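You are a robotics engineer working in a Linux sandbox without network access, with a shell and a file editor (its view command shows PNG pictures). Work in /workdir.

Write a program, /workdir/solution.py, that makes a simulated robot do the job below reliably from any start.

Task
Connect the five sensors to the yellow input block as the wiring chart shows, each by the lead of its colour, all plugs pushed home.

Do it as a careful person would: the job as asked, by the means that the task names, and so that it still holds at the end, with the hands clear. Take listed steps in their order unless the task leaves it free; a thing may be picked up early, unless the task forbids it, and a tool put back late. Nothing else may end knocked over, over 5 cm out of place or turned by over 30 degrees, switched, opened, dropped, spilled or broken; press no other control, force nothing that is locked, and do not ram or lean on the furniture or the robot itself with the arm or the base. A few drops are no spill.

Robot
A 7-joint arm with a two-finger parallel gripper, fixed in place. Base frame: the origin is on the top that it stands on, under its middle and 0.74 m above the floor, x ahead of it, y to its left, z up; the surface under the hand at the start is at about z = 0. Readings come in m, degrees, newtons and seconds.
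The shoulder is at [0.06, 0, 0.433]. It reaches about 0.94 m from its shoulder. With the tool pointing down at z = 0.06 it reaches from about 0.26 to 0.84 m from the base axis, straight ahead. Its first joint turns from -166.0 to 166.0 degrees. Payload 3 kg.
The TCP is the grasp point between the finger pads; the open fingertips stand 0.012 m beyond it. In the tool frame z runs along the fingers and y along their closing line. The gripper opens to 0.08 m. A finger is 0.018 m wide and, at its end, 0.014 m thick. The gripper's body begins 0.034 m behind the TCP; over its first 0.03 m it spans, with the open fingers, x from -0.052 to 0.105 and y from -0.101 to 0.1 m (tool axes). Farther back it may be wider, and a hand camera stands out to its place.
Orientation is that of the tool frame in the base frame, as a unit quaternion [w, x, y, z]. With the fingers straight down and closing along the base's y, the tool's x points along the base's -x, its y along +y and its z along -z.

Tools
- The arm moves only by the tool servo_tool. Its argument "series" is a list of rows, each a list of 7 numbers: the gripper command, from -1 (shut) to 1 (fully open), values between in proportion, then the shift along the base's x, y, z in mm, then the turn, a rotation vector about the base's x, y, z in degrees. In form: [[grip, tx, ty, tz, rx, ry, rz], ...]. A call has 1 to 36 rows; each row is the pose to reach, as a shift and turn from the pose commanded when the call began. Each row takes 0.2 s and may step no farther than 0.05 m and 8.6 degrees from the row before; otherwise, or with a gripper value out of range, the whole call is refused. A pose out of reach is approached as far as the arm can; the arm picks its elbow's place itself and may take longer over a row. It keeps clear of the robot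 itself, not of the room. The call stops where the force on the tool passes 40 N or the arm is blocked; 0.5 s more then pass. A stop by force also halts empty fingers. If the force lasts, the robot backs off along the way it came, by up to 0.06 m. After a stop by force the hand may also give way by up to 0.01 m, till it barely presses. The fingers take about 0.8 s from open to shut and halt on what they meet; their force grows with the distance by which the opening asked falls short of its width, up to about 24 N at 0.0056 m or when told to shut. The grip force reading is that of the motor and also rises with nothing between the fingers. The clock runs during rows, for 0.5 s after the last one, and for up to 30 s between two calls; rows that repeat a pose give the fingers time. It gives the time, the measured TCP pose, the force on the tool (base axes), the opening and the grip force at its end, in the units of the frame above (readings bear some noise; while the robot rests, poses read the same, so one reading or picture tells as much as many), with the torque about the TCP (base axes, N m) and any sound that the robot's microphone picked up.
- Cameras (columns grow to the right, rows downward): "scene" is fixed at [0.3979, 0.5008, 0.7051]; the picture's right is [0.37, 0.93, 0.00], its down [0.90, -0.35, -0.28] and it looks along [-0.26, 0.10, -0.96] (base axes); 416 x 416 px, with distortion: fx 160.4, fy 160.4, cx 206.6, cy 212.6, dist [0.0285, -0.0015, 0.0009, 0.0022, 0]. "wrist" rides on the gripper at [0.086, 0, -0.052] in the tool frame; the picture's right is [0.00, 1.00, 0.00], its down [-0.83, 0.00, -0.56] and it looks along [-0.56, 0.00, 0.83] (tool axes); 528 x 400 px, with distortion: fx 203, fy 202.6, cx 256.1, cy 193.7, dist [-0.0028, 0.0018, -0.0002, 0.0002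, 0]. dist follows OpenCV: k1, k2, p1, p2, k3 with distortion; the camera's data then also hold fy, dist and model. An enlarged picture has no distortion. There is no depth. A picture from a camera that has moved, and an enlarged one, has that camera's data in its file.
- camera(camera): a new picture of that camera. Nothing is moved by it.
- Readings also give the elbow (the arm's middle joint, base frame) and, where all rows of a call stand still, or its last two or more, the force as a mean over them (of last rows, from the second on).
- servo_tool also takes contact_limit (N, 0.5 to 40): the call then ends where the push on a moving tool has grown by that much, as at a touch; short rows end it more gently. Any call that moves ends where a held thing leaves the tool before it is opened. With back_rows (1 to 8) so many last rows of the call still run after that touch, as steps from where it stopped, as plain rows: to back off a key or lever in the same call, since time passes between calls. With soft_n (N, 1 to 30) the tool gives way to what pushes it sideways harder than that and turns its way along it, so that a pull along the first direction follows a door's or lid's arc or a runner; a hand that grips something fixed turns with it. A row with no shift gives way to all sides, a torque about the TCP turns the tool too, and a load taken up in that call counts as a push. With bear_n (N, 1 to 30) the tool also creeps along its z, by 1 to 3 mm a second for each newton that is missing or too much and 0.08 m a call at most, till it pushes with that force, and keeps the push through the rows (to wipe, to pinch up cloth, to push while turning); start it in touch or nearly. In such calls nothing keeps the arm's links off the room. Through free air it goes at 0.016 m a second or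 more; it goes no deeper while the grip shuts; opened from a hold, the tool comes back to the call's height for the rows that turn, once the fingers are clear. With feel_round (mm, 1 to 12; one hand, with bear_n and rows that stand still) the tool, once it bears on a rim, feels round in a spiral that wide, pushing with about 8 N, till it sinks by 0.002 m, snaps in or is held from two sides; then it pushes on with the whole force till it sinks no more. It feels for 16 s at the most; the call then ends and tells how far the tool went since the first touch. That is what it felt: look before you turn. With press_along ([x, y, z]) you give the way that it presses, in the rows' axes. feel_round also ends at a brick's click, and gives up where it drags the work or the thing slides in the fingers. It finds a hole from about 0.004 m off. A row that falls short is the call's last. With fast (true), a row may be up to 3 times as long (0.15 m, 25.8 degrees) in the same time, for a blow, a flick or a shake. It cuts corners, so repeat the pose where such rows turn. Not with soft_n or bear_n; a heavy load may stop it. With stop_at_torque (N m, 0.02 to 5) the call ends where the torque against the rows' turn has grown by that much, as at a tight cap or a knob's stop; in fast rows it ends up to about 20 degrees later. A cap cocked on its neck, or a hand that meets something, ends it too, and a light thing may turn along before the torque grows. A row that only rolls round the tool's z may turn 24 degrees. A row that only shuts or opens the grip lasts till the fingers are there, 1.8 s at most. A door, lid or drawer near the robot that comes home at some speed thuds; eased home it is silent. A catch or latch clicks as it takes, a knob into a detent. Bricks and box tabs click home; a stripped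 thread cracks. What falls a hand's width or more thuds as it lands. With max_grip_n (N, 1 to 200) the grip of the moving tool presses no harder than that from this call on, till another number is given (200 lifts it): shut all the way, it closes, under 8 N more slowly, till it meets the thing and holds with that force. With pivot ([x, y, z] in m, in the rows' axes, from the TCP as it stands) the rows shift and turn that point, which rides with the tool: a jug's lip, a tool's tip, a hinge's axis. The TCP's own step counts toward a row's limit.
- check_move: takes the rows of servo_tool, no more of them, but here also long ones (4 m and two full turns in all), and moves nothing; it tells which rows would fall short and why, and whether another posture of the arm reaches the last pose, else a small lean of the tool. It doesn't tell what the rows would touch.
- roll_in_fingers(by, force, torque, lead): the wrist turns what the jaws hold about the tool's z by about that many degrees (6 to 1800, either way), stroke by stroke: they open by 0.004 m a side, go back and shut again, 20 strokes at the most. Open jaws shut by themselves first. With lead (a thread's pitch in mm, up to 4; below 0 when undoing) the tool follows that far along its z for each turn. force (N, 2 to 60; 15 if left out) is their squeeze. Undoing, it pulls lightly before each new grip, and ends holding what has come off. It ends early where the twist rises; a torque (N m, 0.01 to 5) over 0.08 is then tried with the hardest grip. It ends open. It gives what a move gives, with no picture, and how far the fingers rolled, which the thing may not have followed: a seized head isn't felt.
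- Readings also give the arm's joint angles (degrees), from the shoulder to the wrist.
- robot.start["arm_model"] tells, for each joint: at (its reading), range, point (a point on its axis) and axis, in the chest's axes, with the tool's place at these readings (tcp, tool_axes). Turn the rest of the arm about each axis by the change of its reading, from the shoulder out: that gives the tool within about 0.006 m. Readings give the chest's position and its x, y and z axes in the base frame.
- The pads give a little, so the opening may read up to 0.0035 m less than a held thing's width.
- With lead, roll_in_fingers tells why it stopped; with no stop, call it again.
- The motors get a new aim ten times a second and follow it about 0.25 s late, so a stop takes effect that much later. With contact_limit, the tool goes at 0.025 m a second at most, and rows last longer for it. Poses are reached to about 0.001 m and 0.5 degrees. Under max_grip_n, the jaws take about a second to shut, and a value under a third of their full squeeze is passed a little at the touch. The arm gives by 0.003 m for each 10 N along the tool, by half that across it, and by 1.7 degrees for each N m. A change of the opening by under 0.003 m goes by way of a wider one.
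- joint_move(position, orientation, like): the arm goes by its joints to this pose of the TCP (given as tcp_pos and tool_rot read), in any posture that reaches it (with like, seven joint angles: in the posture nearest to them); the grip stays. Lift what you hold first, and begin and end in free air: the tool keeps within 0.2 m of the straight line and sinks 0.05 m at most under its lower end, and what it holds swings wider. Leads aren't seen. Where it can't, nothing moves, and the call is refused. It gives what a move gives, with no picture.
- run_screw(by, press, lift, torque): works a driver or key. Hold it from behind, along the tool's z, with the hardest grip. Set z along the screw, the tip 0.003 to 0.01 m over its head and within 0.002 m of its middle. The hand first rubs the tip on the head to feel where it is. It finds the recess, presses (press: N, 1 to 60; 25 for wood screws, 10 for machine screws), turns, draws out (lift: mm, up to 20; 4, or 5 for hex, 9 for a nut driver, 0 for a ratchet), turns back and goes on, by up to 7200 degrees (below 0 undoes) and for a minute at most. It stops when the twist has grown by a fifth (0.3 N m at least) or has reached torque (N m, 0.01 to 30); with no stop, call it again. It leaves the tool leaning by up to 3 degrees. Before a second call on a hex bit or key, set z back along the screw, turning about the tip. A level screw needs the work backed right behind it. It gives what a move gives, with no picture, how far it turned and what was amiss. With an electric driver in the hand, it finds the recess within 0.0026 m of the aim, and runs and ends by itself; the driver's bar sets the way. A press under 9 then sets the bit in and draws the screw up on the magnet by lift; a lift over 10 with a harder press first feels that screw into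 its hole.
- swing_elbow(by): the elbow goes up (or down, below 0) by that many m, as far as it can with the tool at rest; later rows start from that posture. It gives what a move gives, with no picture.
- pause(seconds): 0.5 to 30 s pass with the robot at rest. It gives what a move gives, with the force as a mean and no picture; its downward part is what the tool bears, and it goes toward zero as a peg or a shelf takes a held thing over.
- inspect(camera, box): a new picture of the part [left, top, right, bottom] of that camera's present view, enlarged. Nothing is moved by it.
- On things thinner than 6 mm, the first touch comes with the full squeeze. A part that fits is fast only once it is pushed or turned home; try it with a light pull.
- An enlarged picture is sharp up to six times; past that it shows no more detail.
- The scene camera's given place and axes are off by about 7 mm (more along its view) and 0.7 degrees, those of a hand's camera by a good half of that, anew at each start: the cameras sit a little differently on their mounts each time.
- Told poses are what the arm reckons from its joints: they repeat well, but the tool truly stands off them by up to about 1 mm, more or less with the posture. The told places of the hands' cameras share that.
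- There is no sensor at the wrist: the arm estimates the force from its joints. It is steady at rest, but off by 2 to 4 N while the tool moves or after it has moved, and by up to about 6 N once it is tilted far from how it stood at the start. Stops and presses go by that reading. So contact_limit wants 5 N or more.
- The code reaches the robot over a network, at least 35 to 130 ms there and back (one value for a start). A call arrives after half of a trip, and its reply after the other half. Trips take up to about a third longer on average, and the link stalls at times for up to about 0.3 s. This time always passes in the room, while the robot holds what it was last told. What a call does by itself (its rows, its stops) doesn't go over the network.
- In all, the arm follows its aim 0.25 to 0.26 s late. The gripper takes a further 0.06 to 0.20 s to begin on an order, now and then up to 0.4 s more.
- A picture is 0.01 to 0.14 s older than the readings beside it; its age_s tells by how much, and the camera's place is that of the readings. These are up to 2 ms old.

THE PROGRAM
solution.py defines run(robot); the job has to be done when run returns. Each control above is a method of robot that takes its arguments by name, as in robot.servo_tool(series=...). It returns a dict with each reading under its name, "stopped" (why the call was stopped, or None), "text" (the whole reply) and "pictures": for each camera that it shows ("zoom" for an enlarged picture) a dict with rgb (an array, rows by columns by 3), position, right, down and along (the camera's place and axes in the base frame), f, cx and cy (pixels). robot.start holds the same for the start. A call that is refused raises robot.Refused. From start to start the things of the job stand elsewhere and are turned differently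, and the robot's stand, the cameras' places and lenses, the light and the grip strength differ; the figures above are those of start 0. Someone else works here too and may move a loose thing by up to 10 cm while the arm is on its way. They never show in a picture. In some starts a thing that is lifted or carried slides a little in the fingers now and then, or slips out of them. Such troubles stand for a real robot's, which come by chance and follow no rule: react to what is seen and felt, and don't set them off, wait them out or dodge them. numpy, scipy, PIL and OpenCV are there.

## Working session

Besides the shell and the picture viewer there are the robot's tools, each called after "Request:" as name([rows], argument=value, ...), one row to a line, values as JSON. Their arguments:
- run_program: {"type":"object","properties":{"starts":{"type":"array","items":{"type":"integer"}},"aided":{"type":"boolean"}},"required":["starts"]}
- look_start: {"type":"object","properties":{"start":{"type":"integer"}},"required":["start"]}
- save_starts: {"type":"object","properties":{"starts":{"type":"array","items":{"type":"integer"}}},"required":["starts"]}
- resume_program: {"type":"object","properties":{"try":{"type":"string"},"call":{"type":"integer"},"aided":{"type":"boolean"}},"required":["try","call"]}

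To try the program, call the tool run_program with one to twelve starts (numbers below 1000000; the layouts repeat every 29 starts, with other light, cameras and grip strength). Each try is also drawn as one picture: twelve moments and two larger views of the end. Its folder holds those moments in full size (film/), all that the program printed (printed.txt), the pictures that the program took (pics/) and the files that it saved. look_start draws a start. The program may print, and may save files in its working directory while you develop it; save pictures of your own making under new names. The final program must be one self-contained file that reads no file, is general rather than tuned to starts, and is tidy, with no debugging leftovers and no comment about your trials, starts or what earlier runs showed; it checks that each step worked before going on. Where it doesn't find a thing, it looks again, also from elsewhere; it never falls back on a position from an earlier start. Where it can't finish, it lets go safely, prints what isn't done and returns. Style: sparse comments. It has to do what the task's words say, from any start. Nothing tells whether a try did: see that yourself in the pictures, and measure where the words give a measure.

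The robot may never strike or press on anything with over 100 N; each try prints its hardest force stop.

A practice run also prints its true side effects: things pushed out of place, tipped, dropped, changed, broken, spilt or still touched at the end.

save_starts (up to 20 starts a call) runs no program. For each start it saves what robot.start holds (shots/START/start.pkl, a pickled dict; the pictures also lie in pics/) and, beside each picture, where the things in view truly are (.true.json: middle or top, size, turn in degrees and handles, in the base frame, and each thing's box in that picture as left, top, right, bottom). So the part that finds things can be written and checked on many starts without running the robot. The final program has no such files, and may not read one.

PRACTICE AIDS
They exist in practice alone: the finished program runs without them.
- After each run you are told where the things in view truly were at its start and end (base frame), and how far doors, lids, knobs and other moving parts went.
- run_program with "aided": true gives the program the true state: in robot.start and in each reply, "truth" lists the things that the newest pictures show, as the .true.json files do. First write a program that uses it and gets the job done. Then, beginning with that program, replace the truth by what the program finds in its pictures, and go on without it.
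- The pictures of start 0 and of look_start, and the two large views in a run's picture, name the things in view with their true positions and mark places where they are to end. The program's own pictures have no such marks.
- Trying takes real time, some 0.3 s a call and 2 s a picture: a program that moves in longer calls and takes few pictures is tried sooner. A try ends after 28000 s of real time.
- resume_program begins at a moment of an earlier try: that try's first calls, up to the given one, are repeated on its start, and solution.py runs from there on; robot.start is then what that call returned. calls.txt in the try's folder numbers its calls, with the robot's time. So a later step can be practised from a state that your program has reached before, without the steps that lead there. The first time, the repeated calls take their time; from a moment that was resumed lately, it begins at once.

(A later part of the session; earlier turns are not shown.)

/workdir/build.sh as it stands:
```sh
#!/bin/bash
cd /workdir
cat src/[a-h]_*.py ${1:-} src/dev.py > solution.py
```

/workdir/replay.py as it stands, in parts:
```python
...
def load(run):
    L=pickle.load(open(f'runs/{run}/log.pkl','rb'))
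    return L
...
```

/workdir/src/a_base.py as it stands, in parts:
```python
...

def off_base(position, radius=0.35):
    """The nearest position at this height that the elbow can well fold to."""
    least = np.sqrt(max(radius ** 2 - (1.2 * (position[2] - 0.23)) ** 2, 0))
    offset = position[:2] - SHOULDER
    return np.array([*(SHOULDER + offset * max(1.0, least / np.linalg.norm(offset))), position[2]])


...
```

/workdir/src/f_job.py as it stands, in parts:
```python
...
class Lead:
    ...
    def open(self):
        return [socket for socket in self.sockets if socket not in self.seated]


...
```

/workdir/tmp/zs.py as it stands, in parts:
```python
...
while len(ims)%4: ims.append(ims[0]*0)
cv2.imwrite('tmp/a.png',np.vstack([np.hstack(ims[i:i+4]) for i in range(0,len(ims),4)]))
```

Request:
run_program(starts=[174,176,178,180,186,190,194,199,201,202,189,177])

```text
start 174: the program ran to its end; ended at 935 s after 768 calls; force stops 1, the hardest at 40 N; side effects: none; picture: runs/040_start174/film.png
truly, at the start (base frame, m): red lead middle [0.414, 0.358, 0.002]; red plug middle [0.341, 0.448, 0.006], turned 29.0 degrees; red plug middle [0.378, 0.468, 0.006], turned 29.0 degrees; yellow lead middle [0.234, 0.184, 0.002]; yellow plug middle [0.136, 0.245, 0.006], turned 48.0 degrees; yellow plug middle [0.164, 0.276, 0.006], turned 48.0 degrees; blue lead middle [0.512, 0.409, 0.002]; blue plug middle [0.43, 0.491, 0.006], turned 34.0 degrees; blue plug middle [0.465, 0.515, 0.006], turned 34.0 degrees; white lead middle [0.352, 0.285, 0.004]; white plug middle [0.289, 0.377, 0.006], turned 22.0 degrees; white plug middle [0.324, 0.402, 0.006], turned 19.0 degrees; orange lead middle [0.337, 0.211, 0.003]; orange plug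 middle [0.239, 0.285, 0.006], turned 43.0 degrees; orange plug middle [0.281, 0.303, 0.006], turned 49.0 degrees; wiring chart middle [0.162, 0.562, 0.145], turned 46.0 degrees
truly, at the end (base frame, m): red lead middle [0.271, 0.355, 0.022]; red plug middle [0.113, 0.305, 0.045], turned 47.0 degrees; red plug middle [0.321, 0.513, 0.045], turned 44.0 degrees; yellow lead middle [0.301, 0.382, 0.023]; yellow plug middle [0.145, 0.336, 0.045], turned 46.0 degrees; yellow plug middle [0.346, 0.538, 0.045], turned 45.0 degrees; blue lead middle [0.333, 0.43, 0.023]; blue plug middle [0.177, 0.368, 0.045], turned 46.0 degrees; blue plug middle [0.395, 0.587, 0.045], turned 44.0 degrees; white lead middle [0.224, 0.329, 0.033]; white plug middle [0.311, 0.42, 0.011], turned -99.0 degrees; white plug middle [0.322, 0.321, 0.006], turned -54.0 degrees; orange lead middle [0.376, 0.425, 0.02]; orange plug middle [0.24, 0.432, 0.045], turned 45.0 degrees; orange plug middle [0.371, 0.562, 0.045], turned 45.0 degrees; wiring chart middle [0.162, 0.562, 0.145], turned 46.0 degrees
Not done: the white lead is not home in sensor 4 from the left.
Not done: the white lead is not home in input 1 from the left.

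start 176: the program ran to its end; ended at 479 s after 354 calls; force stops 0; side effects: none; picture: runs/040_start176/film.png
truly, at the start (base frame, m): red lead middle [0.46, 0.39, 0.002]; red plug middle [0.36, 0.448, 0.006], turned 50.0 degrees; red plug middle [0.387, 0.48, 0.006], turned 50.0 degrees; yellow lead middle [0.323, 0.193, 0.002]; yellow plug middle [0.213, 0.227, 0.006], turned 63.0 degrees; yellow plug middle [0.232, 0.264, 0.006], turned 63.0 degrees; blue lead middle [0.541, 0.443, 0.002]; blue plug middle [0.438, 0.496, 0.006], turned 52.0 degrees; blue plug middle [0.464, 0.529, 0.006], turned 52.0 degrees; white lead middle [0.443, 0.304, 0.006]; white plug middle [0.351, 0.368, 0.006], turned -123.0 degrees; white plug middle [0.379, 0.398, 0.006], turned -146.0 degrees; orange lead middle [0.403, 0.265, 0.003]; orange plug middle [0.29, 0.291, 0.006], turned 62.0 degrees; orange plug middle [0.308, 0.33, 0.006], turned 66.0 degrees; wiring chart middle [0.154, 0.553, 0.145], turned 45.0 degrees
truly, at the end (base frame, m): red lead middle [0.271, 0.355, 0.024]; red plug middle [0.113, 0.304, 0.045], turned 45.0 degrees; red plug middle [0.321, 0.513, 0.045], turned 45.0 degrees; yellow lead middle [0.3, 0.381, 0.022]; yellow plug middle [0.145, 0.336, 0.045], turned 45.0 degrees; yellow plug middle [0.346, 0.538, 0.045], turned 45.0 degrees; blue lead middle [0.334, 0.429, 0.025]; blue plug middle [0.176, 0.368, 0.045], turned 46.0 degrees; blue plug middle [0.395, 0.587, 0.045], turned 43.0 degrees; white lead middle [0.328, 0.368, 0.027]; white plug middle [0.297, 0.488, 0.045], turned -135.0 degrees; white plug middle [0.208, 0.4, 0.045], turned -135.0 degrees; orange lead middle [0.377, 0.425, 0.021]; orange plug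 middle [0.24, 0.432, 0.045], turned 45.0 degrees; orange plug middle [0.371, 0.563, 0.045], turned 45.0 degrees; wiring chart middle [0.154, 0.553, 0.145], turned 45.0 degrees
All five leads are connected and all ten plugs are home.

start 178: the program ran to its end; ended at 449 s after 328 calls; force stops 0; side effects: none; picture: runs/040_start178/film.png
truly, at the start (base frame, m): red lead middle [0.647, 0.024, 0.003]; red plug middle [0.628, 0.131, 0.006], turned -6.0 degrees; red plug middle [0.669, 0.145, 0.006], turned 0.0 degrees; yellow lead middle [0.401, 0.037, 0.002]; blue lead middle [0.776, -0.002, 0.002]; blue plug middle [0.756, 0.112, 0.006], turned 0.0 degrees; blue plug middle [0.798, 0.112, 0.006], turned 0.0 degrees; white lead middle [0.599, 0.011, 0.003]; white plug middle [0.554, 0.128, 0.006], turned 13.0 degrees; white plug middle [0.592, 0.115, 0.007], turned 22.0 degrees; orange lead middle [0.525, -0.017, 0.002]; orange plug middle [0.448, 0.07, 0.006], turned 31.0 degrees; orange plug middle [0.484, 0.091, 0.006], turned 31.0 degrees
truly, at the end (base frame, m): red lead middle [0.493, 0.108, 0.026]; red plug middle [0.345, 0.186, 0.045], turned 0.0 degrees; red plug middle [0.64, 0.186, 0.045], turned 0.0 degrees; yellow lead middle [0.531, 0.106, 0.023]; yellow plug middle [0.39, 0.186, 0.045], turned 0.0 degrees; yellow plug middle [0.675, 0.186, 0.045], turned 0.0 degrees; blue lead middle [0.589, 0.117, 0.025]; blue plug middle [0.435, 0.186, 0.045], turned 0.0 degrees; blue plug middle [0.745, 0.186, 0.045], turned -1.0 degrees; white lead middle [0.545, 0.077, 0.023]; white plug middle [0.48, 0.186, 0.045], turned 0.0 degrees; white plug middle [0.605, 0.186, 0.045], turned 0.0 degrees; orange lead middle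 [0.617, 0.084, 0.021]; orange plug middle [0.525, 0.186, 0.045], turned 0.0 degrees; orange plug middle [0.71, 0.186, 0.045], turned 0.0 degrees; wiring chart middle [0.618, 0.334, 0.145], turned -1.0 degrees
All five leads are connected and all ten plugs are home.

start 180: the program ran to its end; ended at 524 s after 399 calls; force stops 0; side effects: none; picture: runs/040_start180/film.png
truly, at the start (base frame, m): red lead middle [0.624, -0.041, 0.002]; red plug middle [0.568, 0.061, 0.006], turned 18.0 degrees; red plug middle [0.608, 0.074, 0.006], turned 18.0 degrees; yellow lead middle [0.337, -0.121, 0.002]; yellow plug middle [0.33, -0.005, 0.006], turned -7.0 degrees; yellow plug middle [0.395, -0.016, 0.006], turned -19.0 degrees; blue lead middle [0.727, -0.067, 0.002]; blue plug middle [0.673, 0.035, 0.006], turned 18.0 degrees; blue plug middle [0.713, 0.048, 0.006], turned 18.0 degrees; white lead middle [0.44, -0.069, 0.003]; white plug middle [0.47, 0.036, 0.006], turned -29.0 degrees; white plug middle [0.509, 0.029, 0.006], turned -28.0 degrees; orange lead middle [0.387, -0.029, 0.004]; orange plug middle [0.375, 0.087, 0.006], turned -4.0 degrees; orange plug middle [0.416, 0.082, 0.006], turned -6.0 degrees; wiring chart middle [0.5, 0.282, 0.145], turned 0.0 degrees
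truly, at the end (base frame, m): red lead middle [0.442, 0.06, 0.021]; red plug middle [0.295, 0.136, 0.045], turned 0.0 degrees; red plug middle [0.59, 0.136, 0.045], turned 0.0 degrees; yellow lead middle [0.482, 0.057, 0.023]; yellow plug middle [0.34, 0.136, 0.045], turned 0.0 degrees; yellow plug middle [0.625, 0.136, 0.045], turned 0.0 degrees; blue lead middle [0.54, 0.067, 0.026]; blue plug middle [0.385, 0.136, 0.045], turned 0.0 degrees; blue plug middle [0.695, 0.136, 0.045], turned 0.0 degrees; white lead middle [0.49, 0.028, 0.025]; white plug middle [0.555, 0.136, 0.045], turned -180.0 degrees; white plug middle [0.43, 0.136, 0.045], turned -180.0 degrees; orange lead middle [0.577, 0.038, 0.024]; orange plug middle [0.66, 0.136, 0.045], turned 180.0 degrees; orange plug middle [0.475, 0.136, 0.045], turned -180.0 degrees; wiring chart middle [0.5, 0.282, 0.145], turned 0.0 degrees
All five leads are connected and all ten plugs are home.

start 186: the program ran to its end; ended at 517 s after 411 calls; force stops 0; side effects: none; picture: runs/040_start186/film.png
truly, at the start (base frame, m): red lead middle [0.546, 0.012, 0.002]; red plug middle [0.519, 0.124, 0.006], turned 3.0 degrees; red plug middle [0.561, 0.127, 0.006], turned 3.0 degrees; yellow lead middle [0.204, -0.008, 0.002]; yellow plug middle [0.234, 0.103, 0.006], turned -26.0 degrees; yellow plug middle [0.272, 0.085, 0.006], turned -26.0 degrees; blue lead middle [0.606, 0.02, 0.002]; blue plug middle [0.599, 0.136, 0.006], turned -7.0 degrees; blue plug middle [0.64, 0.131, 0.006], turned -7.0 degrees; white lead middle [0.496, -0.021, 0.004]; white plug middle [0.439, 0.084, 0.006], turned 20.0 degrees; white plug middle [0.489, 0.093, 0.006], turned 15.0 degrees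; orange lead middle [0.409, 0.011, 0.002]; orange plug middle [0.353, 0.112, 0.006], turned 13.0 degrees; orange plug middle [0.398, 0.126, 0.006], turned 19.0 degrees
truly, at the end (base frame, m): red lead middle [0.392, 0.116, 0.026]; red plug middle [0.54, 0.186, 0.045], turned -1.0 degrees; red plug middle [0.245, 0.186, 0.045], turned 0.0 degrees; yellow lead middle [0.432, 0.108, 0.021]; yellow plug middle [0.29, 0.186, 0.045], turned 0.0 degrees; yellow plug middle [0.575, 0.186, 0.045], turned -1.0 degrees; blue lead middle [0.49, 0.116, 0.027]; blue plug middle [0.335, 0.186, 0.045], turned 1.0 degrees; blue plug middle [0.645, 0.186, 0.045], turned 0.0 degrees; white lead middle [0.442, 0.077, 0.02]; white plug middle [0.38, 0.186, 0.044], turned 0.0 degrees; white plug middle [0.505, 0.186, 0.045], turned 0.0 degrees; orange lead middle [0.515, 0.083, 0.024]; orange plug middle [0.425, 0.186, 0.045], turned 0.0 degrees; orange plug middle [0.61, 0.186, 0.045], turned 0.0 degrees; wiring chart middle [0.45, 0.332, 0.145], turned 0.0 degrees
All five leads are connected and all ten plugs are home.

start 190: the program ran to its end; ended at 520 s after 418 calls; force stops 0; side effects: none; picture: runs/040_start190/film.png
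truly, at the start (base frame, m): red lead middle [0.429, 0.384, 0.003]; red plug middle [0.349, 0.469, 0.006], turned 36.0 degrees; red plug middle [0.38, 0.488, 0.006], turned 32.0 degrees; yellow lead middle [0.359, 0.154, 0.001]; yellow plug middle [0.278, 0.237, 0.007], turned 33.0 degrees; yellow plug middle [0.316, 0.261, 0.006], turned 33.0 degrees; blue lead middle [0.556, 0.509, 0.002]; blue plug middle [0.445, 0.541, 0.006], turned 64.0 degrees; blue plug middle [0.464, 0.579, 0.006], turned 64.0 degrees; white lead middle [0.414, 0.338, 0.003]; white plug middle [0.308, 0.389, 0.006], turned 60.0 degrees; white plug middle [0.33, 0.413, 0.006], turned 54.0 degrees; orange lead middle [0.265, 0.241, 0.002]; orange plug middle [0.196, 0.334, 0.006], turned 26.0 degrees; orange plug middle [0.234, 0.352, 0.006], turned 26.0 degrees
truly, at the end (base frame, m): red lead middle [0.27, 0.354, 0.027]; red plug middle [0.321, 0.513, 0.045], turned -135.0 degrees; red plug middle [0.113, 0.305, 0.045], turned -135.0 degrees; yellow lead middle [0.301, 0.382, 0.022]; yellow plug middle [0.145, 0.336, 0.045], turned 45.0 degrees; yellow plug middle [0.346, 0.538, 0.045], turned 45.0 degrees; blue lead middle [0.333, 0.43, 0.022]; blue plug middle [0.176, 0.368, 0.045], turned 45.0 degrees; blue plug middle [0.395, 0.587, 0.045], turned 44.0 degrees; white lead middle [0.328, 0.367, 0.021]; white plug middle [0.208, 0.4, 0.045], turned 45.0 degrees; white plug middle [0.297, 0.488, 0.045], turned 45.0 degrees; orange lead middle [0.378, 0.425, 0.023]; orange plug middle [0.24, 0.432, 0.045], turned 45.0 degrees; orange plug middle [0.371, 0.563, 0.045], turned 45.0 degrees; wiring chart middle [0.155, 0.553, 0.145], turned 45.0 degrees
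All five leads are connected and all ten plugs are home.

start 194: the program ran to its end; ended at 481 s after 368 calls; force stops 0; side effects: none; picture: runs/040_start194/film.png
truly, at the start (base frame, m): red lead middle [0.461, 0.363, 0.002]; red plug middle [0.367, 0.431, 0.006], turned 43.0 degrees; red plug middle [0.397, 0.46, 0.006], turned 43.0 degrees; yellow lead middle [0.29, 0.161, 0.002]; yellow plug middle [0.186, 0.211, 0.006], turned 54.0 degrees; yellow plug middle [0.21, 0.245, 0.006], turned 54.0 degrees; blue lead middle [0.539, 0.468, 0.002]; blue plug middle [0.429, 0.501, 0.006], turned 63.0 degrees; blue plug middle [0.447, 0.538, 0.006], turned 63.0 degrees; white lead middle [0.358, 0.257, 0.005]; white plug middle [0.305, 0.362, 0.006], turned 19.0 degrees; white plug middle [0.345, 0.371, 0.006], turned 18.0 degrees; orange lead middle [0.338, 0.252, 0.003]; orange plug middle [0.231, 0.297, 0.006], turned 57.0 degrees; orange plug middle [0.255, 0.331, 0.006], turned 58.0 degrees; wiring chart middle [0.154, 0.553, 0.145], turned 45.0 degrees
truly, at the end (base frame, m): red lead middle [0.271, 0.354, 0.023]; red plug middle [0.113, 0.305, 0.045], turned 46.0 degrees; red plug middle [0.321, 0.513, 0.045], turned 45.0 degrees; yellow lead middle [0.301, 0.382, 0.022]; yellow plug middle [0.145, 0.336, 0.045], turned 45.0 degrees; yellow plug middle [0.346, 0.538, 0.045], turned 44.0 degrees; blue lead middle [0.334, 0.43, 0.023]; blue plug middle [0.177, 0.368, 0.045], turned 46.0 degrees; blue plug middle [0.395, 0.587, 0.045], turned 45.0 degrees; white lead middle [0.326, 0.365, 0.022]; white plug middle [0.208, 0.4, 0.045], turned 45.0 degrees; white plug middle [0.296, 0.488, 0.045], turned 45.0 degrees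; orange lead middle [0.377, 0.424, 0.027]; orange plug middle [0.371, 0.563, 0.045], turned -135.0 degrees; orange plug middle [0.24, 0.432, 0.045], turned -135.0 degrees; wiring chart middle [0.154, 0.553, 0.145], turned 45.0 degrees
All five leads are connected and all ten plugs are home.

start 199: the program ran to its end; ended at 482 s after 367 calls; force stops 0; side effects: none; picture: runs/040_start199/film.png
truly, at the start (base frame, m): red lead middle [0.533, -0.08, 0.002]; red plug middle [0.561, 0.033, 0.006], turned -25.0 degrees; red plug middle [0.6, 0.015, 0.006], turned -25.0 degrees; yellow lead middle [0.295, -0.117, 0.002]; yellow plug middle [0.315, -0.003, 0.006], turned -21.0 degrees; yellow plug middle [0.354, -0.018, 0.006], turned -21.0 degrees; blue lead middle [0.647, -0.055, 0.002]; blue plug middle [0.691, 0.052, 0.006], turned -33.0 degrees; blue plug middle [0.726, 0.029, 0.006], turned -33.0 degrees; white lead middle [0.456, -0.116, 0.003]; orange lead middle [0.411, -0.09, 0.004]; orange plug middle [0.431, 0.024, 0.006], turned -1.0 degrees; wiring chart middle [0.485, 0.232, 0.145], turned 1.0 degrees
truly, at the end (base frame, m): red lead middle [0.442, 0.01, 0.022]; red plug middle [0.295, 0.086, 0.045], turned 0.0 degrees; red plug middle [0.59, 0.086, 0.045], turned 0.0 degrees; yellow lead middle [0.482, 0.007, 0.023]; yellow plug middle [0.34, 0.086, 0.045], turned 0.0 degrees; yellow plug middle [0.625, 0.086, 0.045], turned 0.0 degrees; blue lead middle [0.54, 0.016, 0.028]; blue plug middle [0.385, 0.086, 0.045], turned 1.0 degrees; blue plug middle [0.695, 0.086, 0.045], turned 0.0 degrees; white lead middle [0.488, -0.022, 0.02]; white plug middle [0.43, 0.086, 0.045], turned 0.0 degrees; white plug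 middle [0.555, 0.086, 0.045], turned 0.0 degrees; orange lead middle [0.565, -0.017, 0.024]; orange plug middle [0.475, 0.086, 0.045], turned 0.0 degrees; orange plug middle [0.66, 0.086, 0.045], turned 0.0 degrees; wiring chart middle [0.485, 0.232, 0.145], turned 1.0 degrees
All five leads are connected and all ten plugs are home.

start 201: the program ran to its end; ended at 503 s after 394 calls; force stops 0; side effects: none; picture: runs/040_start201/film.png
truly, at the start (base frame, m): red lead middle [0.503, 0.013, 0.002]; red plug middle [0.519, 0.129, 0.006], turned -18.0 degrees; red plug middle [0.558, 0.112, 0.006], turned -13.0 degrees; yellow lead middle [0.177, 0.038, 0.002]; yellow plug middle [0.202, 0.151, 0.006], turned -23.0 degrees; yellow plug middle [0.241, 0.134, 0.006], turned -23.0 degrees; blue lead middle [0.659, 0.023, 0.002]; blue plug middle [0.606, 0.125, 0.006], turned 17.0 degrees; blue plug middle [0.646, 0.138, 0.006], turned 17.0 degrees; white lead middle [0.481, -0.02, 0.005]; white plug middle [0.436, 0.09, 0.006], turned 16.0 degrees; white plug middle [0.478, 0.092, 0.007], turned 17.0 degrees; orange lead middle [0.351, 0.012, 0.002]; orange plug middle [0.318, 0.123, 0.006], turned 6.0 degrees; orange plug middle [0.36, 0.128, 0.006], turned 6.0 degrees; wiring chart middle [0.461, 0.334, 0.145], turned 0.0 degrees
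truly, at the end (base frame, m): red lead middle [0.391, 0.109, 0.024]; red plug middle [0.245, 0.186, 0.045], turned 0.0 degrees; red plug middle [0.54, 0.186, 0.045], turned -1.0 degrees; yellow lead middle [0.433, 0.108, 0.022]; yellow plug middle [0.29, 0.186, 0.045], turned 0.0 degrees; yellow plug middle [0.575, 0.186, 0.045], turned 0.0 degrees; blue lead middle [0.49, 0.118, 0.023]; blue plug middle [0.335, 0.186, 0.045], turned 1.0 degrees; blue plug middle [0.645, 0.186, 0.045], turned -1.0 degrees; white lead middle [0.45, 0.078, 0.026]; white plug middle [0.38, 0.186, 0.045], turned 0.0 degrees; white plug middle [0.505, 0.186, 0.045], turned 0.0 degrees; orange lead middle [0.517, 0.084, 0.02]; orange plug middle [0.425, 0.185, 0.044], turned 0.0 degrees; orange plug middle [0.61, 0.186, 0.045], turned 0.0 degrees; wiring chart middle [0.461, 0.334, 0.145], turned 0.0 degrees
All five leads are connected and all ten plugs are home.

start 202: the program ran to its end; ended at 444 s after 341 calls; force stops 0; side effects: none; picture: runs/040_start202/film.png
truly, at the start (base frame, m): red lead middle [0.569, -0.01, 0.002]; red plug middle [0.573, 0.105, 0.006], turned -13.0 degrees; red plug middle [0.614, 0.096, 0.006], turned -13.0 degrees; yellow lead middle [0.343, -0.046, 0.002]; yellow plug middle [0.326, 0.069, 0.006], turned -2.0 degrees; yellow plug middle [0.368, 0.067, 0.006], turned -2.0 degrees; blue lead middle [0.715, 0.005, 0.002]; blue plug middle [0.672, 0.112, 0.006], turned 12.0 degrees; blue plug middle [0.713, 0.121, 0.006], turned 12.0 degrees; white lead middle [0.445, -0.025, 0.004]; white plug middle [0.497, 0.08, 0.006], turned -28.0 degrees; white plug middle [0.513, 0.062, 0.006], turned -27.0 degrees; orange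 lead middle [0.432, 0.035, 0.002]; orange plug middle [0.405, 0.148, 0.006], turned 5.0 degrees; orange plug middle [0.447, 0.149, 0.006], turned 0.0 degrees
truly, at the end (base frame, m): red lead middle [0.443, 0.108, 0.024]; red plug middle [0.295, 0.186, 0.045], turned 0.0 degrees; red plug middle [0.59, 0.186, 0.045], turned 0.0 degrees; yellow lead middle [0.483, 0.107, 0.022]; yellow plug middle [0.34, 0.186, 0.045], turned 0.0 degrees; yellow plug middle [0.625, 0.186, 0.045], turned 0.0 degrees; blue lead middle [0.54, 0.118, 0.024]; blue plug middle [0.385, 0.186, 0.045], turned 0.0 degrees; blue plug middle [0.695, 0.186, 0.045], turned 0.0 degrees; white lead middle [0.492, 0.077, 0.022]; white plug middle [0.43, 0.186, 0.045], turned 0.0 degrees; white plug middle [0.555, 0.186, 0.045], turned 0.0 degrees; orange lead middle [0.566, 0.083, 0.022]; orange plug middle [0.475, 0.186, 0.045], turned 0.0 degrees; orange plug middle [0.66, 0.186, 0.045], turned 0.0 degrees; wiring chart middle [0.5, 0.332, 0.145], turned 0.0 degrees
All five leads are connected and all ten plugs are home.

start 189: the program ran to its end; ended at 464 s after 346 calls; force stops 0; side effects: none; picture: runs/040_start189/film.png
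truly, at the start (base frame, m): red lead middle [0.528, -0.011, 0.002]; red plug middle [0.503, 0.102, 0.006], turned 2.0 degrees; red plug middle [0.545, 0.104, 0.006], turned 2.0 degrees; yellow lead middle [0.294, -0.026, 0.002]; yellow plug middle [0.289, 0.09, 0.006], turned 13.0 degrees; blue lead middle [0.759, 0.005, 0.002]; blue plug middle [0.687, 0.095, 0.006], turned 29.0 degrees; blue plug middle [0.723, 0.115, 0.006], turned 29.0 degrees; white lead middle [0.468, -0.072, 0.002]; white plug middle [0.426, 0.037, 0.006], turned 10.0 degrees; white plug middle [0.468, 0.044, 0.006], turned 10.0 degrees; orange lead middle [0.397, -0.053, 0.002]; orange plug middle [0.34, 0.047, 0.006], turned 19.0 degrees; orange plug middle [0.379, 0.061, 0.006], turned 19.0 degrees; wiring chart middle [0.45, 0.282, 0.145], turned 0.0 degrees
truly, at the end (base frame, m): red lead middle [0.391, 0.059, 0.024]; red plug middle [0.245, 0.136, 0.045], turned 1.0 degrees; red plug middle [0.54, 0.136, 0.045], turned -1.0 degrees; yellow lead middle [0.434, 0.057, 0.022]; yellow plug middle [0.29, 0.136, 0.045], turned 1.0 degrees; yellow plug middle [0.575, 0.136, 0.045], turned 0.0 degrees; blue lead middle [0.49, 0.068, 0.025]; blue plug middle [0.335, 0.136, 0.045], turned 0.0 degrees; blue plug middle [0.645, 0.136, 0.045], turned -1.0 degrees; white lead middle [0.441, 0.028, 0.02]; white plug middle [0.38, 0.136, 0.045], turned 0.0 degrees; white plug middle [0.505, 0.136, 0.045], turned 0.0 degrees; orange lead middle [0.516, 0.033, 0.024]; orange plug middle [0.425, 0.136, 0.045], turned 0.0 degrees; orange plug middle [0.61, 0.136, 0.045], turned 0.0 degrees; wiring chart middle [0.45, 0.282, 0.145], turned 0.0 degrees
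All five leads are connected and all ten plugs are home.

start 177: the program ran to its end; ended at 448 s after 354 calls; force stops 0; side effects: none; picture: runs/040_start177/film.png
truly, at the start (base frame, m): red lead middle [0.534, -0.006, 0.002]; red plug middle [0.508, 0.112, 0.006], turned 10.0 degrees; red plug middle [0.547, 0.102, 0.006], turned 3.0 degrees; yellow lead middle [0.3, 0.026, 0.002]; yellow plug middle [0.263, 0.136, 0.006], turned 8.0 degrees; yellow plug middle [0.305, 0.141, 0.006], turned 8.0 degrees; blue lead middle [0.613, 0.022, 0.002]; blue plug middle [0.6, 0.135, 0.006], turned -4.0 degrees; blue plug middle [0.642, 0.135, 0.006], turned -6.0 degrees; white lead middle [0.452, -0.013, 0.002]; white plug middle [0.423, 0.1, 0.006], turned 4.0 degrees; white plug middle [0.465, 0.102, 0.006], turned 4.0 degrees; orange lead middle [0.368, 0.023, 0.002]; orange plug middle [0.345, 0.136, 0.006], turned 1.0 degrees; orange plug middle [0.387, 0.137, 0.006], turned 1.0 degrees; wiring chart middle [0.45, 0.332, 0.145], turned 0.0 degrees
truly, at the end (base frame, m): red lead middle [0.391, 0.108, 0.024]; red plug middle [0.245, 0.186, 0.045], turned 1.0 degrees; red plug middle [0.54, 0.186, 0.045], turned -1.0 degrees; yellow lead middle [0.433, 0.107, 0.022]; yellow plug middle [0.29, 0.186, 0.045], turned 1.0 degrees; yellow plug middle [0.575, 0.186, 0.045], turned 0.0 degrees; blue lead middle [0.49, 0.118, 0.024]; blue plug middle [0.335, 0.186, 0.045], turned 1.0 degrees; blue plug middle [0.645, 0.186, 0.045], turned 0.0 degrees; white lead middle [0.44, 0.078, 0.02]; white plug middle [0.38, 0.186, 0.045], turned 0.0 degrees; white plug middle [0.505, 0.186, 0.045], turned 0.0 degrees; orange lead middle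 [0.516, 0.083, 0.024]; orange plug middle [0.425, 0.186, 0.045], turned 0.0 degrees; orange plug middle [0.61, 0.186, 0.045], turned 0.0 degrees; wiring chart middle [0.45, 0.332, 0.145], turned 0.0 degrees
All five leads are connected and all ten plugs are home.
```

```bash
cd /workdir; md5sum solution.py; cp solution.py old/final_040.py; ls runs/040_start174 runs/040_start174/film; head -5 runs/040_start174/calls.txt | cut -c1-200; grep -n -i -E "stop|40" runs/040_start174/calls.txt | grep -i stop | cut -c1-220 | head; ls runs/040_start174/pics | wc -l; ls runs/040_start174/pics | tail -8
```

```text
268113af7b87697b89bf37a4aedf355a  solution.py
runs/040_start174:
calls.txt
film
film.png
pics
printed.txt
solution.py

runs/040_start174/film:
00_0s.png
01_37s.png
02_73s.png
03_106s.png
04_155s.png
05_218s.png
06_340s.png
07_468s.png
08_611s.png
09_716s.png
10_837s.png
11_935s.png
1 1.0 s servo_tool
2 1.0 s inspect
3 5.6 s servo_tool
4 5.7 s inspect
5 7.5 s servo_tool
398
821_zoom.json
821_zoom.png
822_zoom.json
822_zoom.png
823_zoom.json
823_zoom.png
824_zoom.json
824_zoom.png
```

View /workdir/runs/040_start174/film.png

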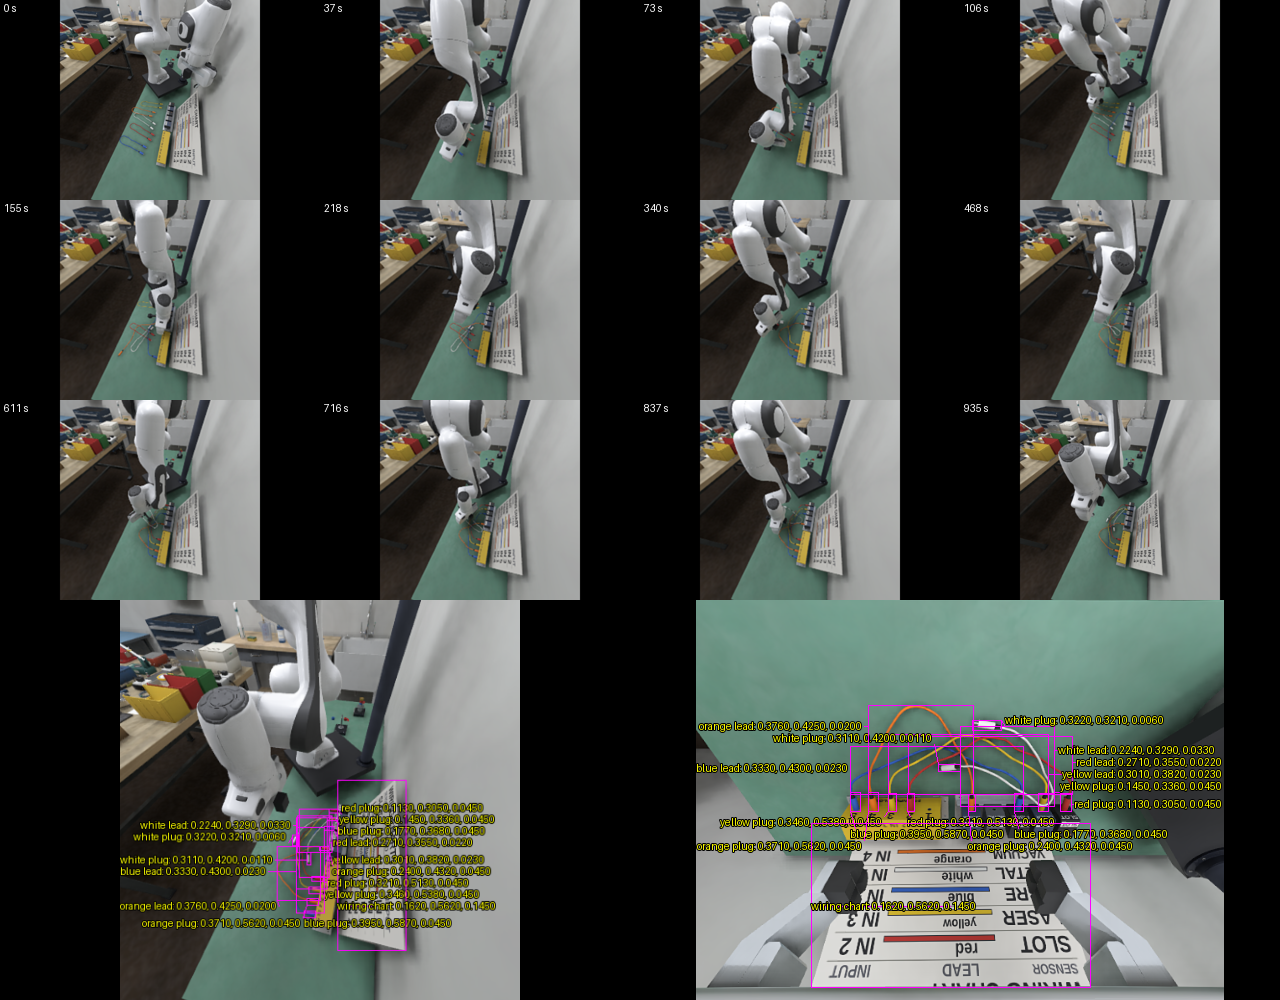

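```bash
cd /workdir && cat runs/040_start174/pics/824_zoom.json | head -c 700; echo; cat > tmp/seq.py <<'E'
import sys,glob,json,cv2,numpy as np,re
run=sys.argv[1]; ox,oy,yaw=map(float,sys.argv[2:5]); a,b=int(sys.argv[5]),int(sys.argv[6])
fs=sorted(glob.glob(f'runs/{run}/pics/*_zoom.png'),key=lambda f:int(re.search(r'/(\d+)_zoom',f)[1]))
n=[int(re.search(r'/(\d+)_zoom',f)[1]) for f in fs]
groups=[];i=0
while i<len(fs)-3:
    if n[i+3]-n[i]==3: groups.append(fs[i:i+4]); i+=4
    else: i+=1
h=lambda y:np.array([np.cos(np.radians(y)),np.sin(np.radians(y)),0])
u,d=np.meshgrid(np.arange(-0.30,0.30,0.0015),np.arange(-0.02,0.34,0.0015))
P=np.array([ox,oy,0.006])+u[...,None]*h(yaw-90)-d[...,None]*h(yaw)
ims=[]
for k,g in enumerate(groups):
    if not a<=k<b: continue
    out=np.zeros(u.shape+(3,),np.uint8)
    for f in g:
        c=json.load(open(f[:-3]+'json')); im=cv2.imread(f)
        L=(P-np.array(c['position']))@np.array([c['right'],c['down'],c['along']]).T
        px=(np.array([c['cx'],c['cy']])+c['f']*L[...,:2]/L[...,2:]).astype(np.float32)
        ok=(px>=0).all(-1)&(px[...,0]<im.shape[1]-1)&(px[...,1]<im.shape[0]-1)
        out[ok]=cv2.remap(cv2.GaussianBlur(im,(0,0),0.6),px[...,0],px[...,1],cv2.INTER_LINEAR)[ok]
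    cv2.putText(out,'%d:%s'%(k,g[0].split('/')[-1][:3]),(5,230),0,0.6,(255,0,255),2); ims.append(out)
while len(ims)%4: ims.append(ims[0]*0)
cv2.imwrite('tmp/a.png',np.vstack([np.hstack(ims[i:i+4]) for i in range(0,len(ims),4)])); print(len(groups))
E
python3 tmp/seq.py 040_start174 0.2585 0.470 135 0 20
```

```text
{"position": [0.3278, 0.3278, 0.3841], "right": [-0.7059, -0.7083, -0.0], "down": [-0.6861, 0.6837, 0.2488], "along": [-0.1762, 0.1756, -0.9685], "f": 446.5, "cx": 564.5, "cy": 427.0, "age_s": 0.045}
38
```

View /workdir/tmp/a.png

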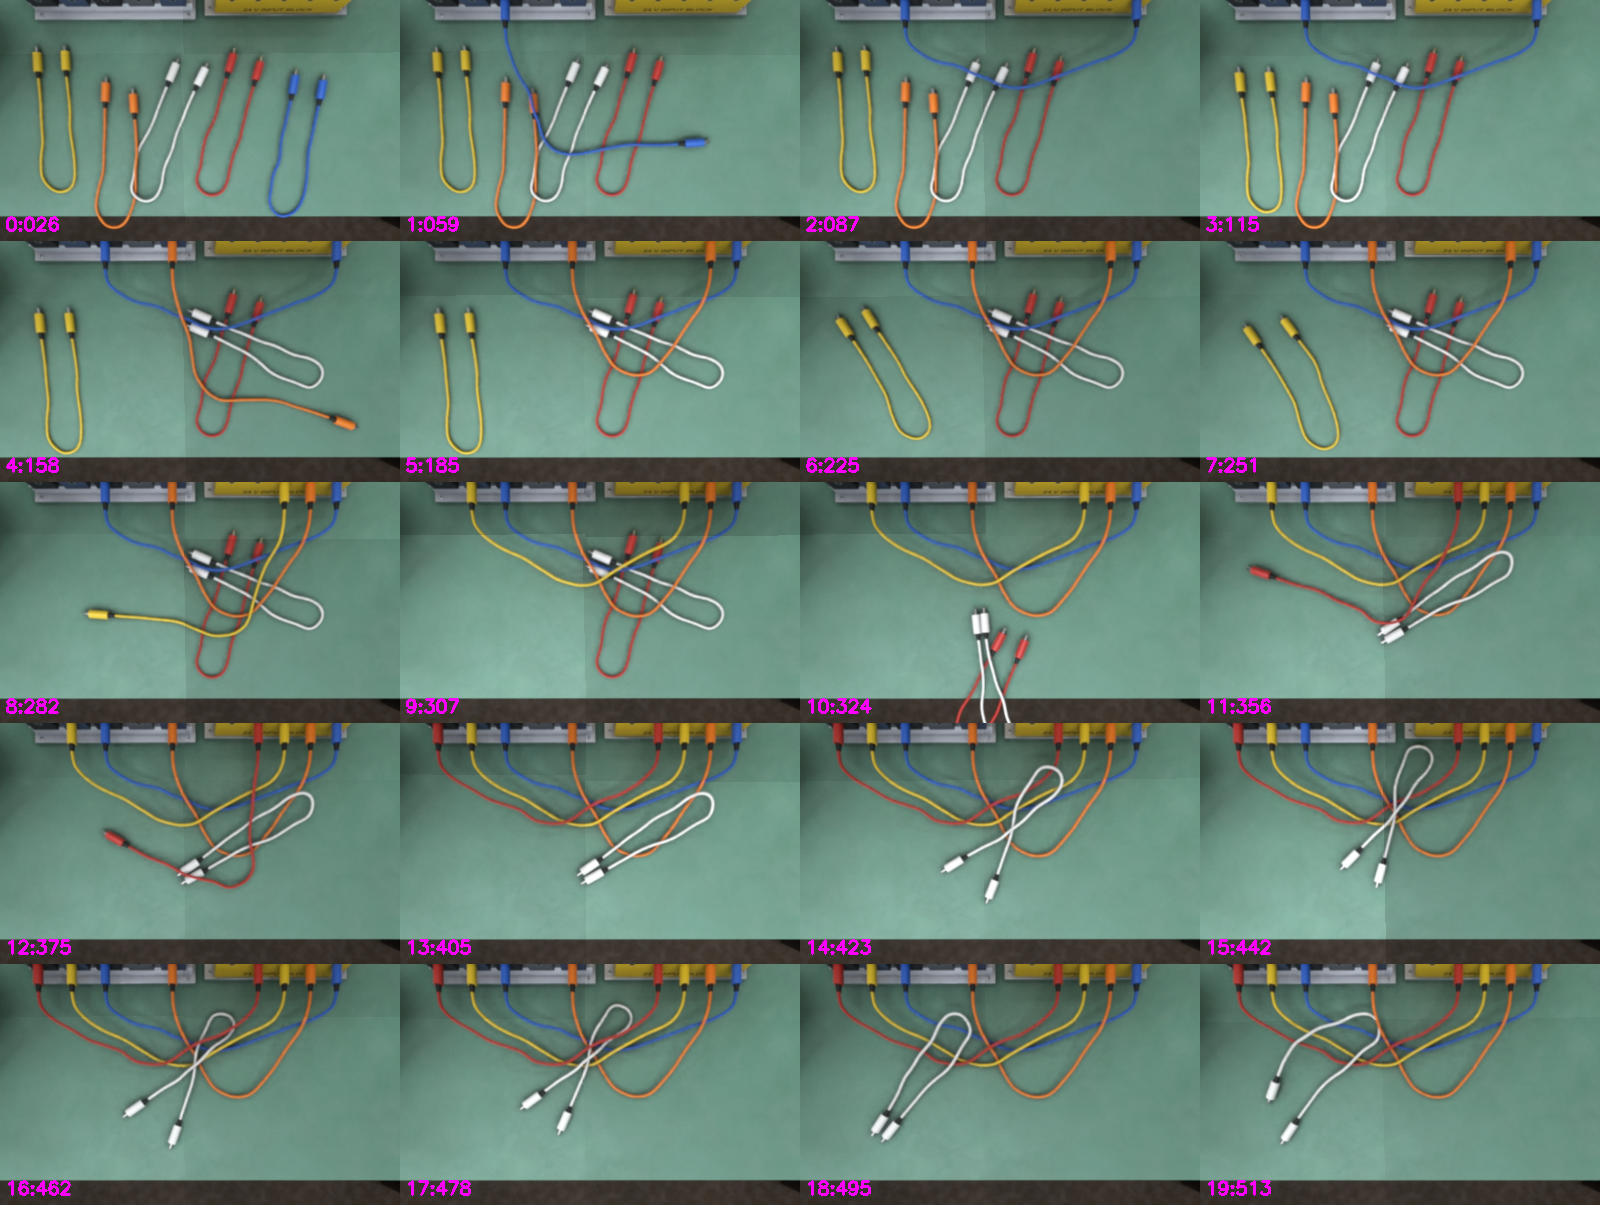

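```bash
cd /workdir && python3 tmp/seq.py 040_start174 0.2585 0.470 135 20 40; cat tmp/dry2.py; cat res.py; cat looks.py
```

```text
38
import sys,time; sys.path.insert(0,'.')
import solution as S, numpy as np, pickle
from looks import *
S.note=lambda *a:print('   ',*a)
class FakeArm:
    reply={'joint angles':[0]*7}; aim=np.array([0.4,0,0.3])
    def follow(s,*a,**k): return True
    travel=follow
    def unwind(s): pass
    def repose(s,*a,**k): return True
    def reaches(s,p): return True
class FakeEye:
    def __init__(s,views,gain): s.views=list(views); s.gain=gain
    def tool_place(s,*a): return None
    def look(s,*a): s.views.append(s.views.pop(0)); return s.views[-1]
def job_of(views,frame,gain,us):
    j=S.Job.__new__(S.Job); j.arm=FakeArm(); j.eye=FakeEye(views,gain); j.frame=frame; j.us=us
    j.wiring={'red':(0,6),'orange':(4,8),'yellow':(1,7),'blue':(2,9),'white':(3,5)}
    j.setbacks=dict.fromkeys(S.COLOURS,0); j.balks=dict.fromkeys(S.COLOURS,0); j.random=np.random.default_rng(0)
    j.connect=lambda lead,plug,grasp,socket,spot:print('    CONNECT',lead.colour,np.round(plug.at*1000),'gap',grasp.gap,'side',S.handedness(plug.path),socket,None if spot is None else np.round(spot*1000))
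    j.move_lead=lambda lead,sh:print('    DRAG',lead.colour,sh.grasp.index,np.round(sh.grasp.at*1000),np.round(sh.to*1000),round(sh.lift,3),round(sh.merit,1))
    return j
def job_at(run,i):
    L=load(run); c=calib(run)
    return job_of([view(run,L,k,c) for k in range(i-3,i+1)],S.Frame(c['origin'],c['yaw']),c['gain'],c['us'])
if __name__=='__main__':
  if len(sys.argv)>1:
    for i in sys.argv[2:]:
        t=time.time(); j=job_at(sys.argv[1],int(i)); j.look((0,0.18)); j.step()
  else:
    D=pickle.load(open('tmp/tops.pkl','rb'))
    for run,o in D.items():
        print(run); t=time.time()
        j=job_of([S.View(p,np.array(p['position']),o['error']) for p in o['pics']],S.Frame(o['origin'],o['yaw']),o['gain'],np.r_[-0.22+0.045*np.arange(5),0.04+0.035*np.arange(5)])
        S.note=lambda *a:None
        j.look((0,0.18)); j.step(); print('   ',round(time.time()-t,1))
"""python3 res.py RUN [extra.py]: solution.py that resumes with that run's calibration"""
import sys,subprocess
from looks import *
run=sys.argv[1]; c=calib(run); st=withpics(run,load(run),0); p=st['pictures']['wrist']
A=lambda x:'np.array(%r)'%np.asarray(x).tolist()
code=f'''
def _eye(self, arm):
    self.arm=arm; self.size=np.array([528,400]); self.f={p['f']!r}; self.centre=np.array([{p['cx']!r},{p['cy']!r}])
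    self.mount={A(c['mount'])}; self.axes={A(c['axes'])}; self.error={A(c['error'])}; self.gain={A(c['gain'])}.astype(np.float32)
Eye.__init__=_eye
def survey(arm, eye):
    arm.grip=float(np.clip(arm.opening/0.04-1,-1,1)) if arm.opening>0.013 else -1.0
    return Rig(Frame({A(c['origin'])},{float(c['yaw'])}),{A(c['sockets'])},None)
def learn_wiring(*a):
    return {{'red':(0,6),'orange':(4,8),'yellow':(1,7),'blue':(2,9),'white':(3,5)}}
'''
if len(sys.argv)>2: code+=open(sys.argv[2]).read()
open('tmp/res_part.py','w').write(code)
subprocess.run(['./build.sh','tmp/res_part.py'])
"""Draw the top-view plans of a run: python3 looks.py RUN first last [k]"""
import sys,numpy as np,cv2,pickle,re
import solution as S
from replay import *
from draw import draw
def calib(run):
    import os
    p=f'runs/{run}/calib.pkl'
    if not os.path.exists(p):
        S.note=lambda *a:None
        arm=S.Arm(Replay(run)); job=S.Job(arm)
        pickle.dump(dict(origin=job.frame.origin,yaw=job.frame.yaw,error=job.eye.error,gain=job.eye.gain,us=job.us,mount=job.eye.mount,axes=job.eye.axes,sockets=job.rig.sockets),open(p,'wb'))
    return pickle.load(open(p,'rb'))
def view(run,L,i,c):
    p=withpics(run,L,i)['pictures']['zoom']
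    j=i
    while isinstance(L[j][2],str) or 'tcp_pos' not in L[j][2]: j-=1
    return S.View(p,np.array(L[j][2]['tcp_pos'])+c['axes']@c['mount']@S.camera_axes(p),c['error'])
def plan_at(run,L,i,c,n=4):
    return S.Plan([view(run,L,k,c) for k in range(i-n+1,i+1)],S.Frame(c['origin'],c['yaw']),c['gain'],(-0.44,0.46),(-0.12,0.44))
if __name__=='__main__':
    run=sys.argv[1]; L=load(run); c=calib(run)
    want=[int(x) for x in sys.argv[2:]]
    ims=[]
    for i in want:
        plan=plan_at(run,L,i,c)
        ims.append(label(draw(S,plan,photo=True)[90:520,130:770],i))
    sheet(ims,n=2)
```

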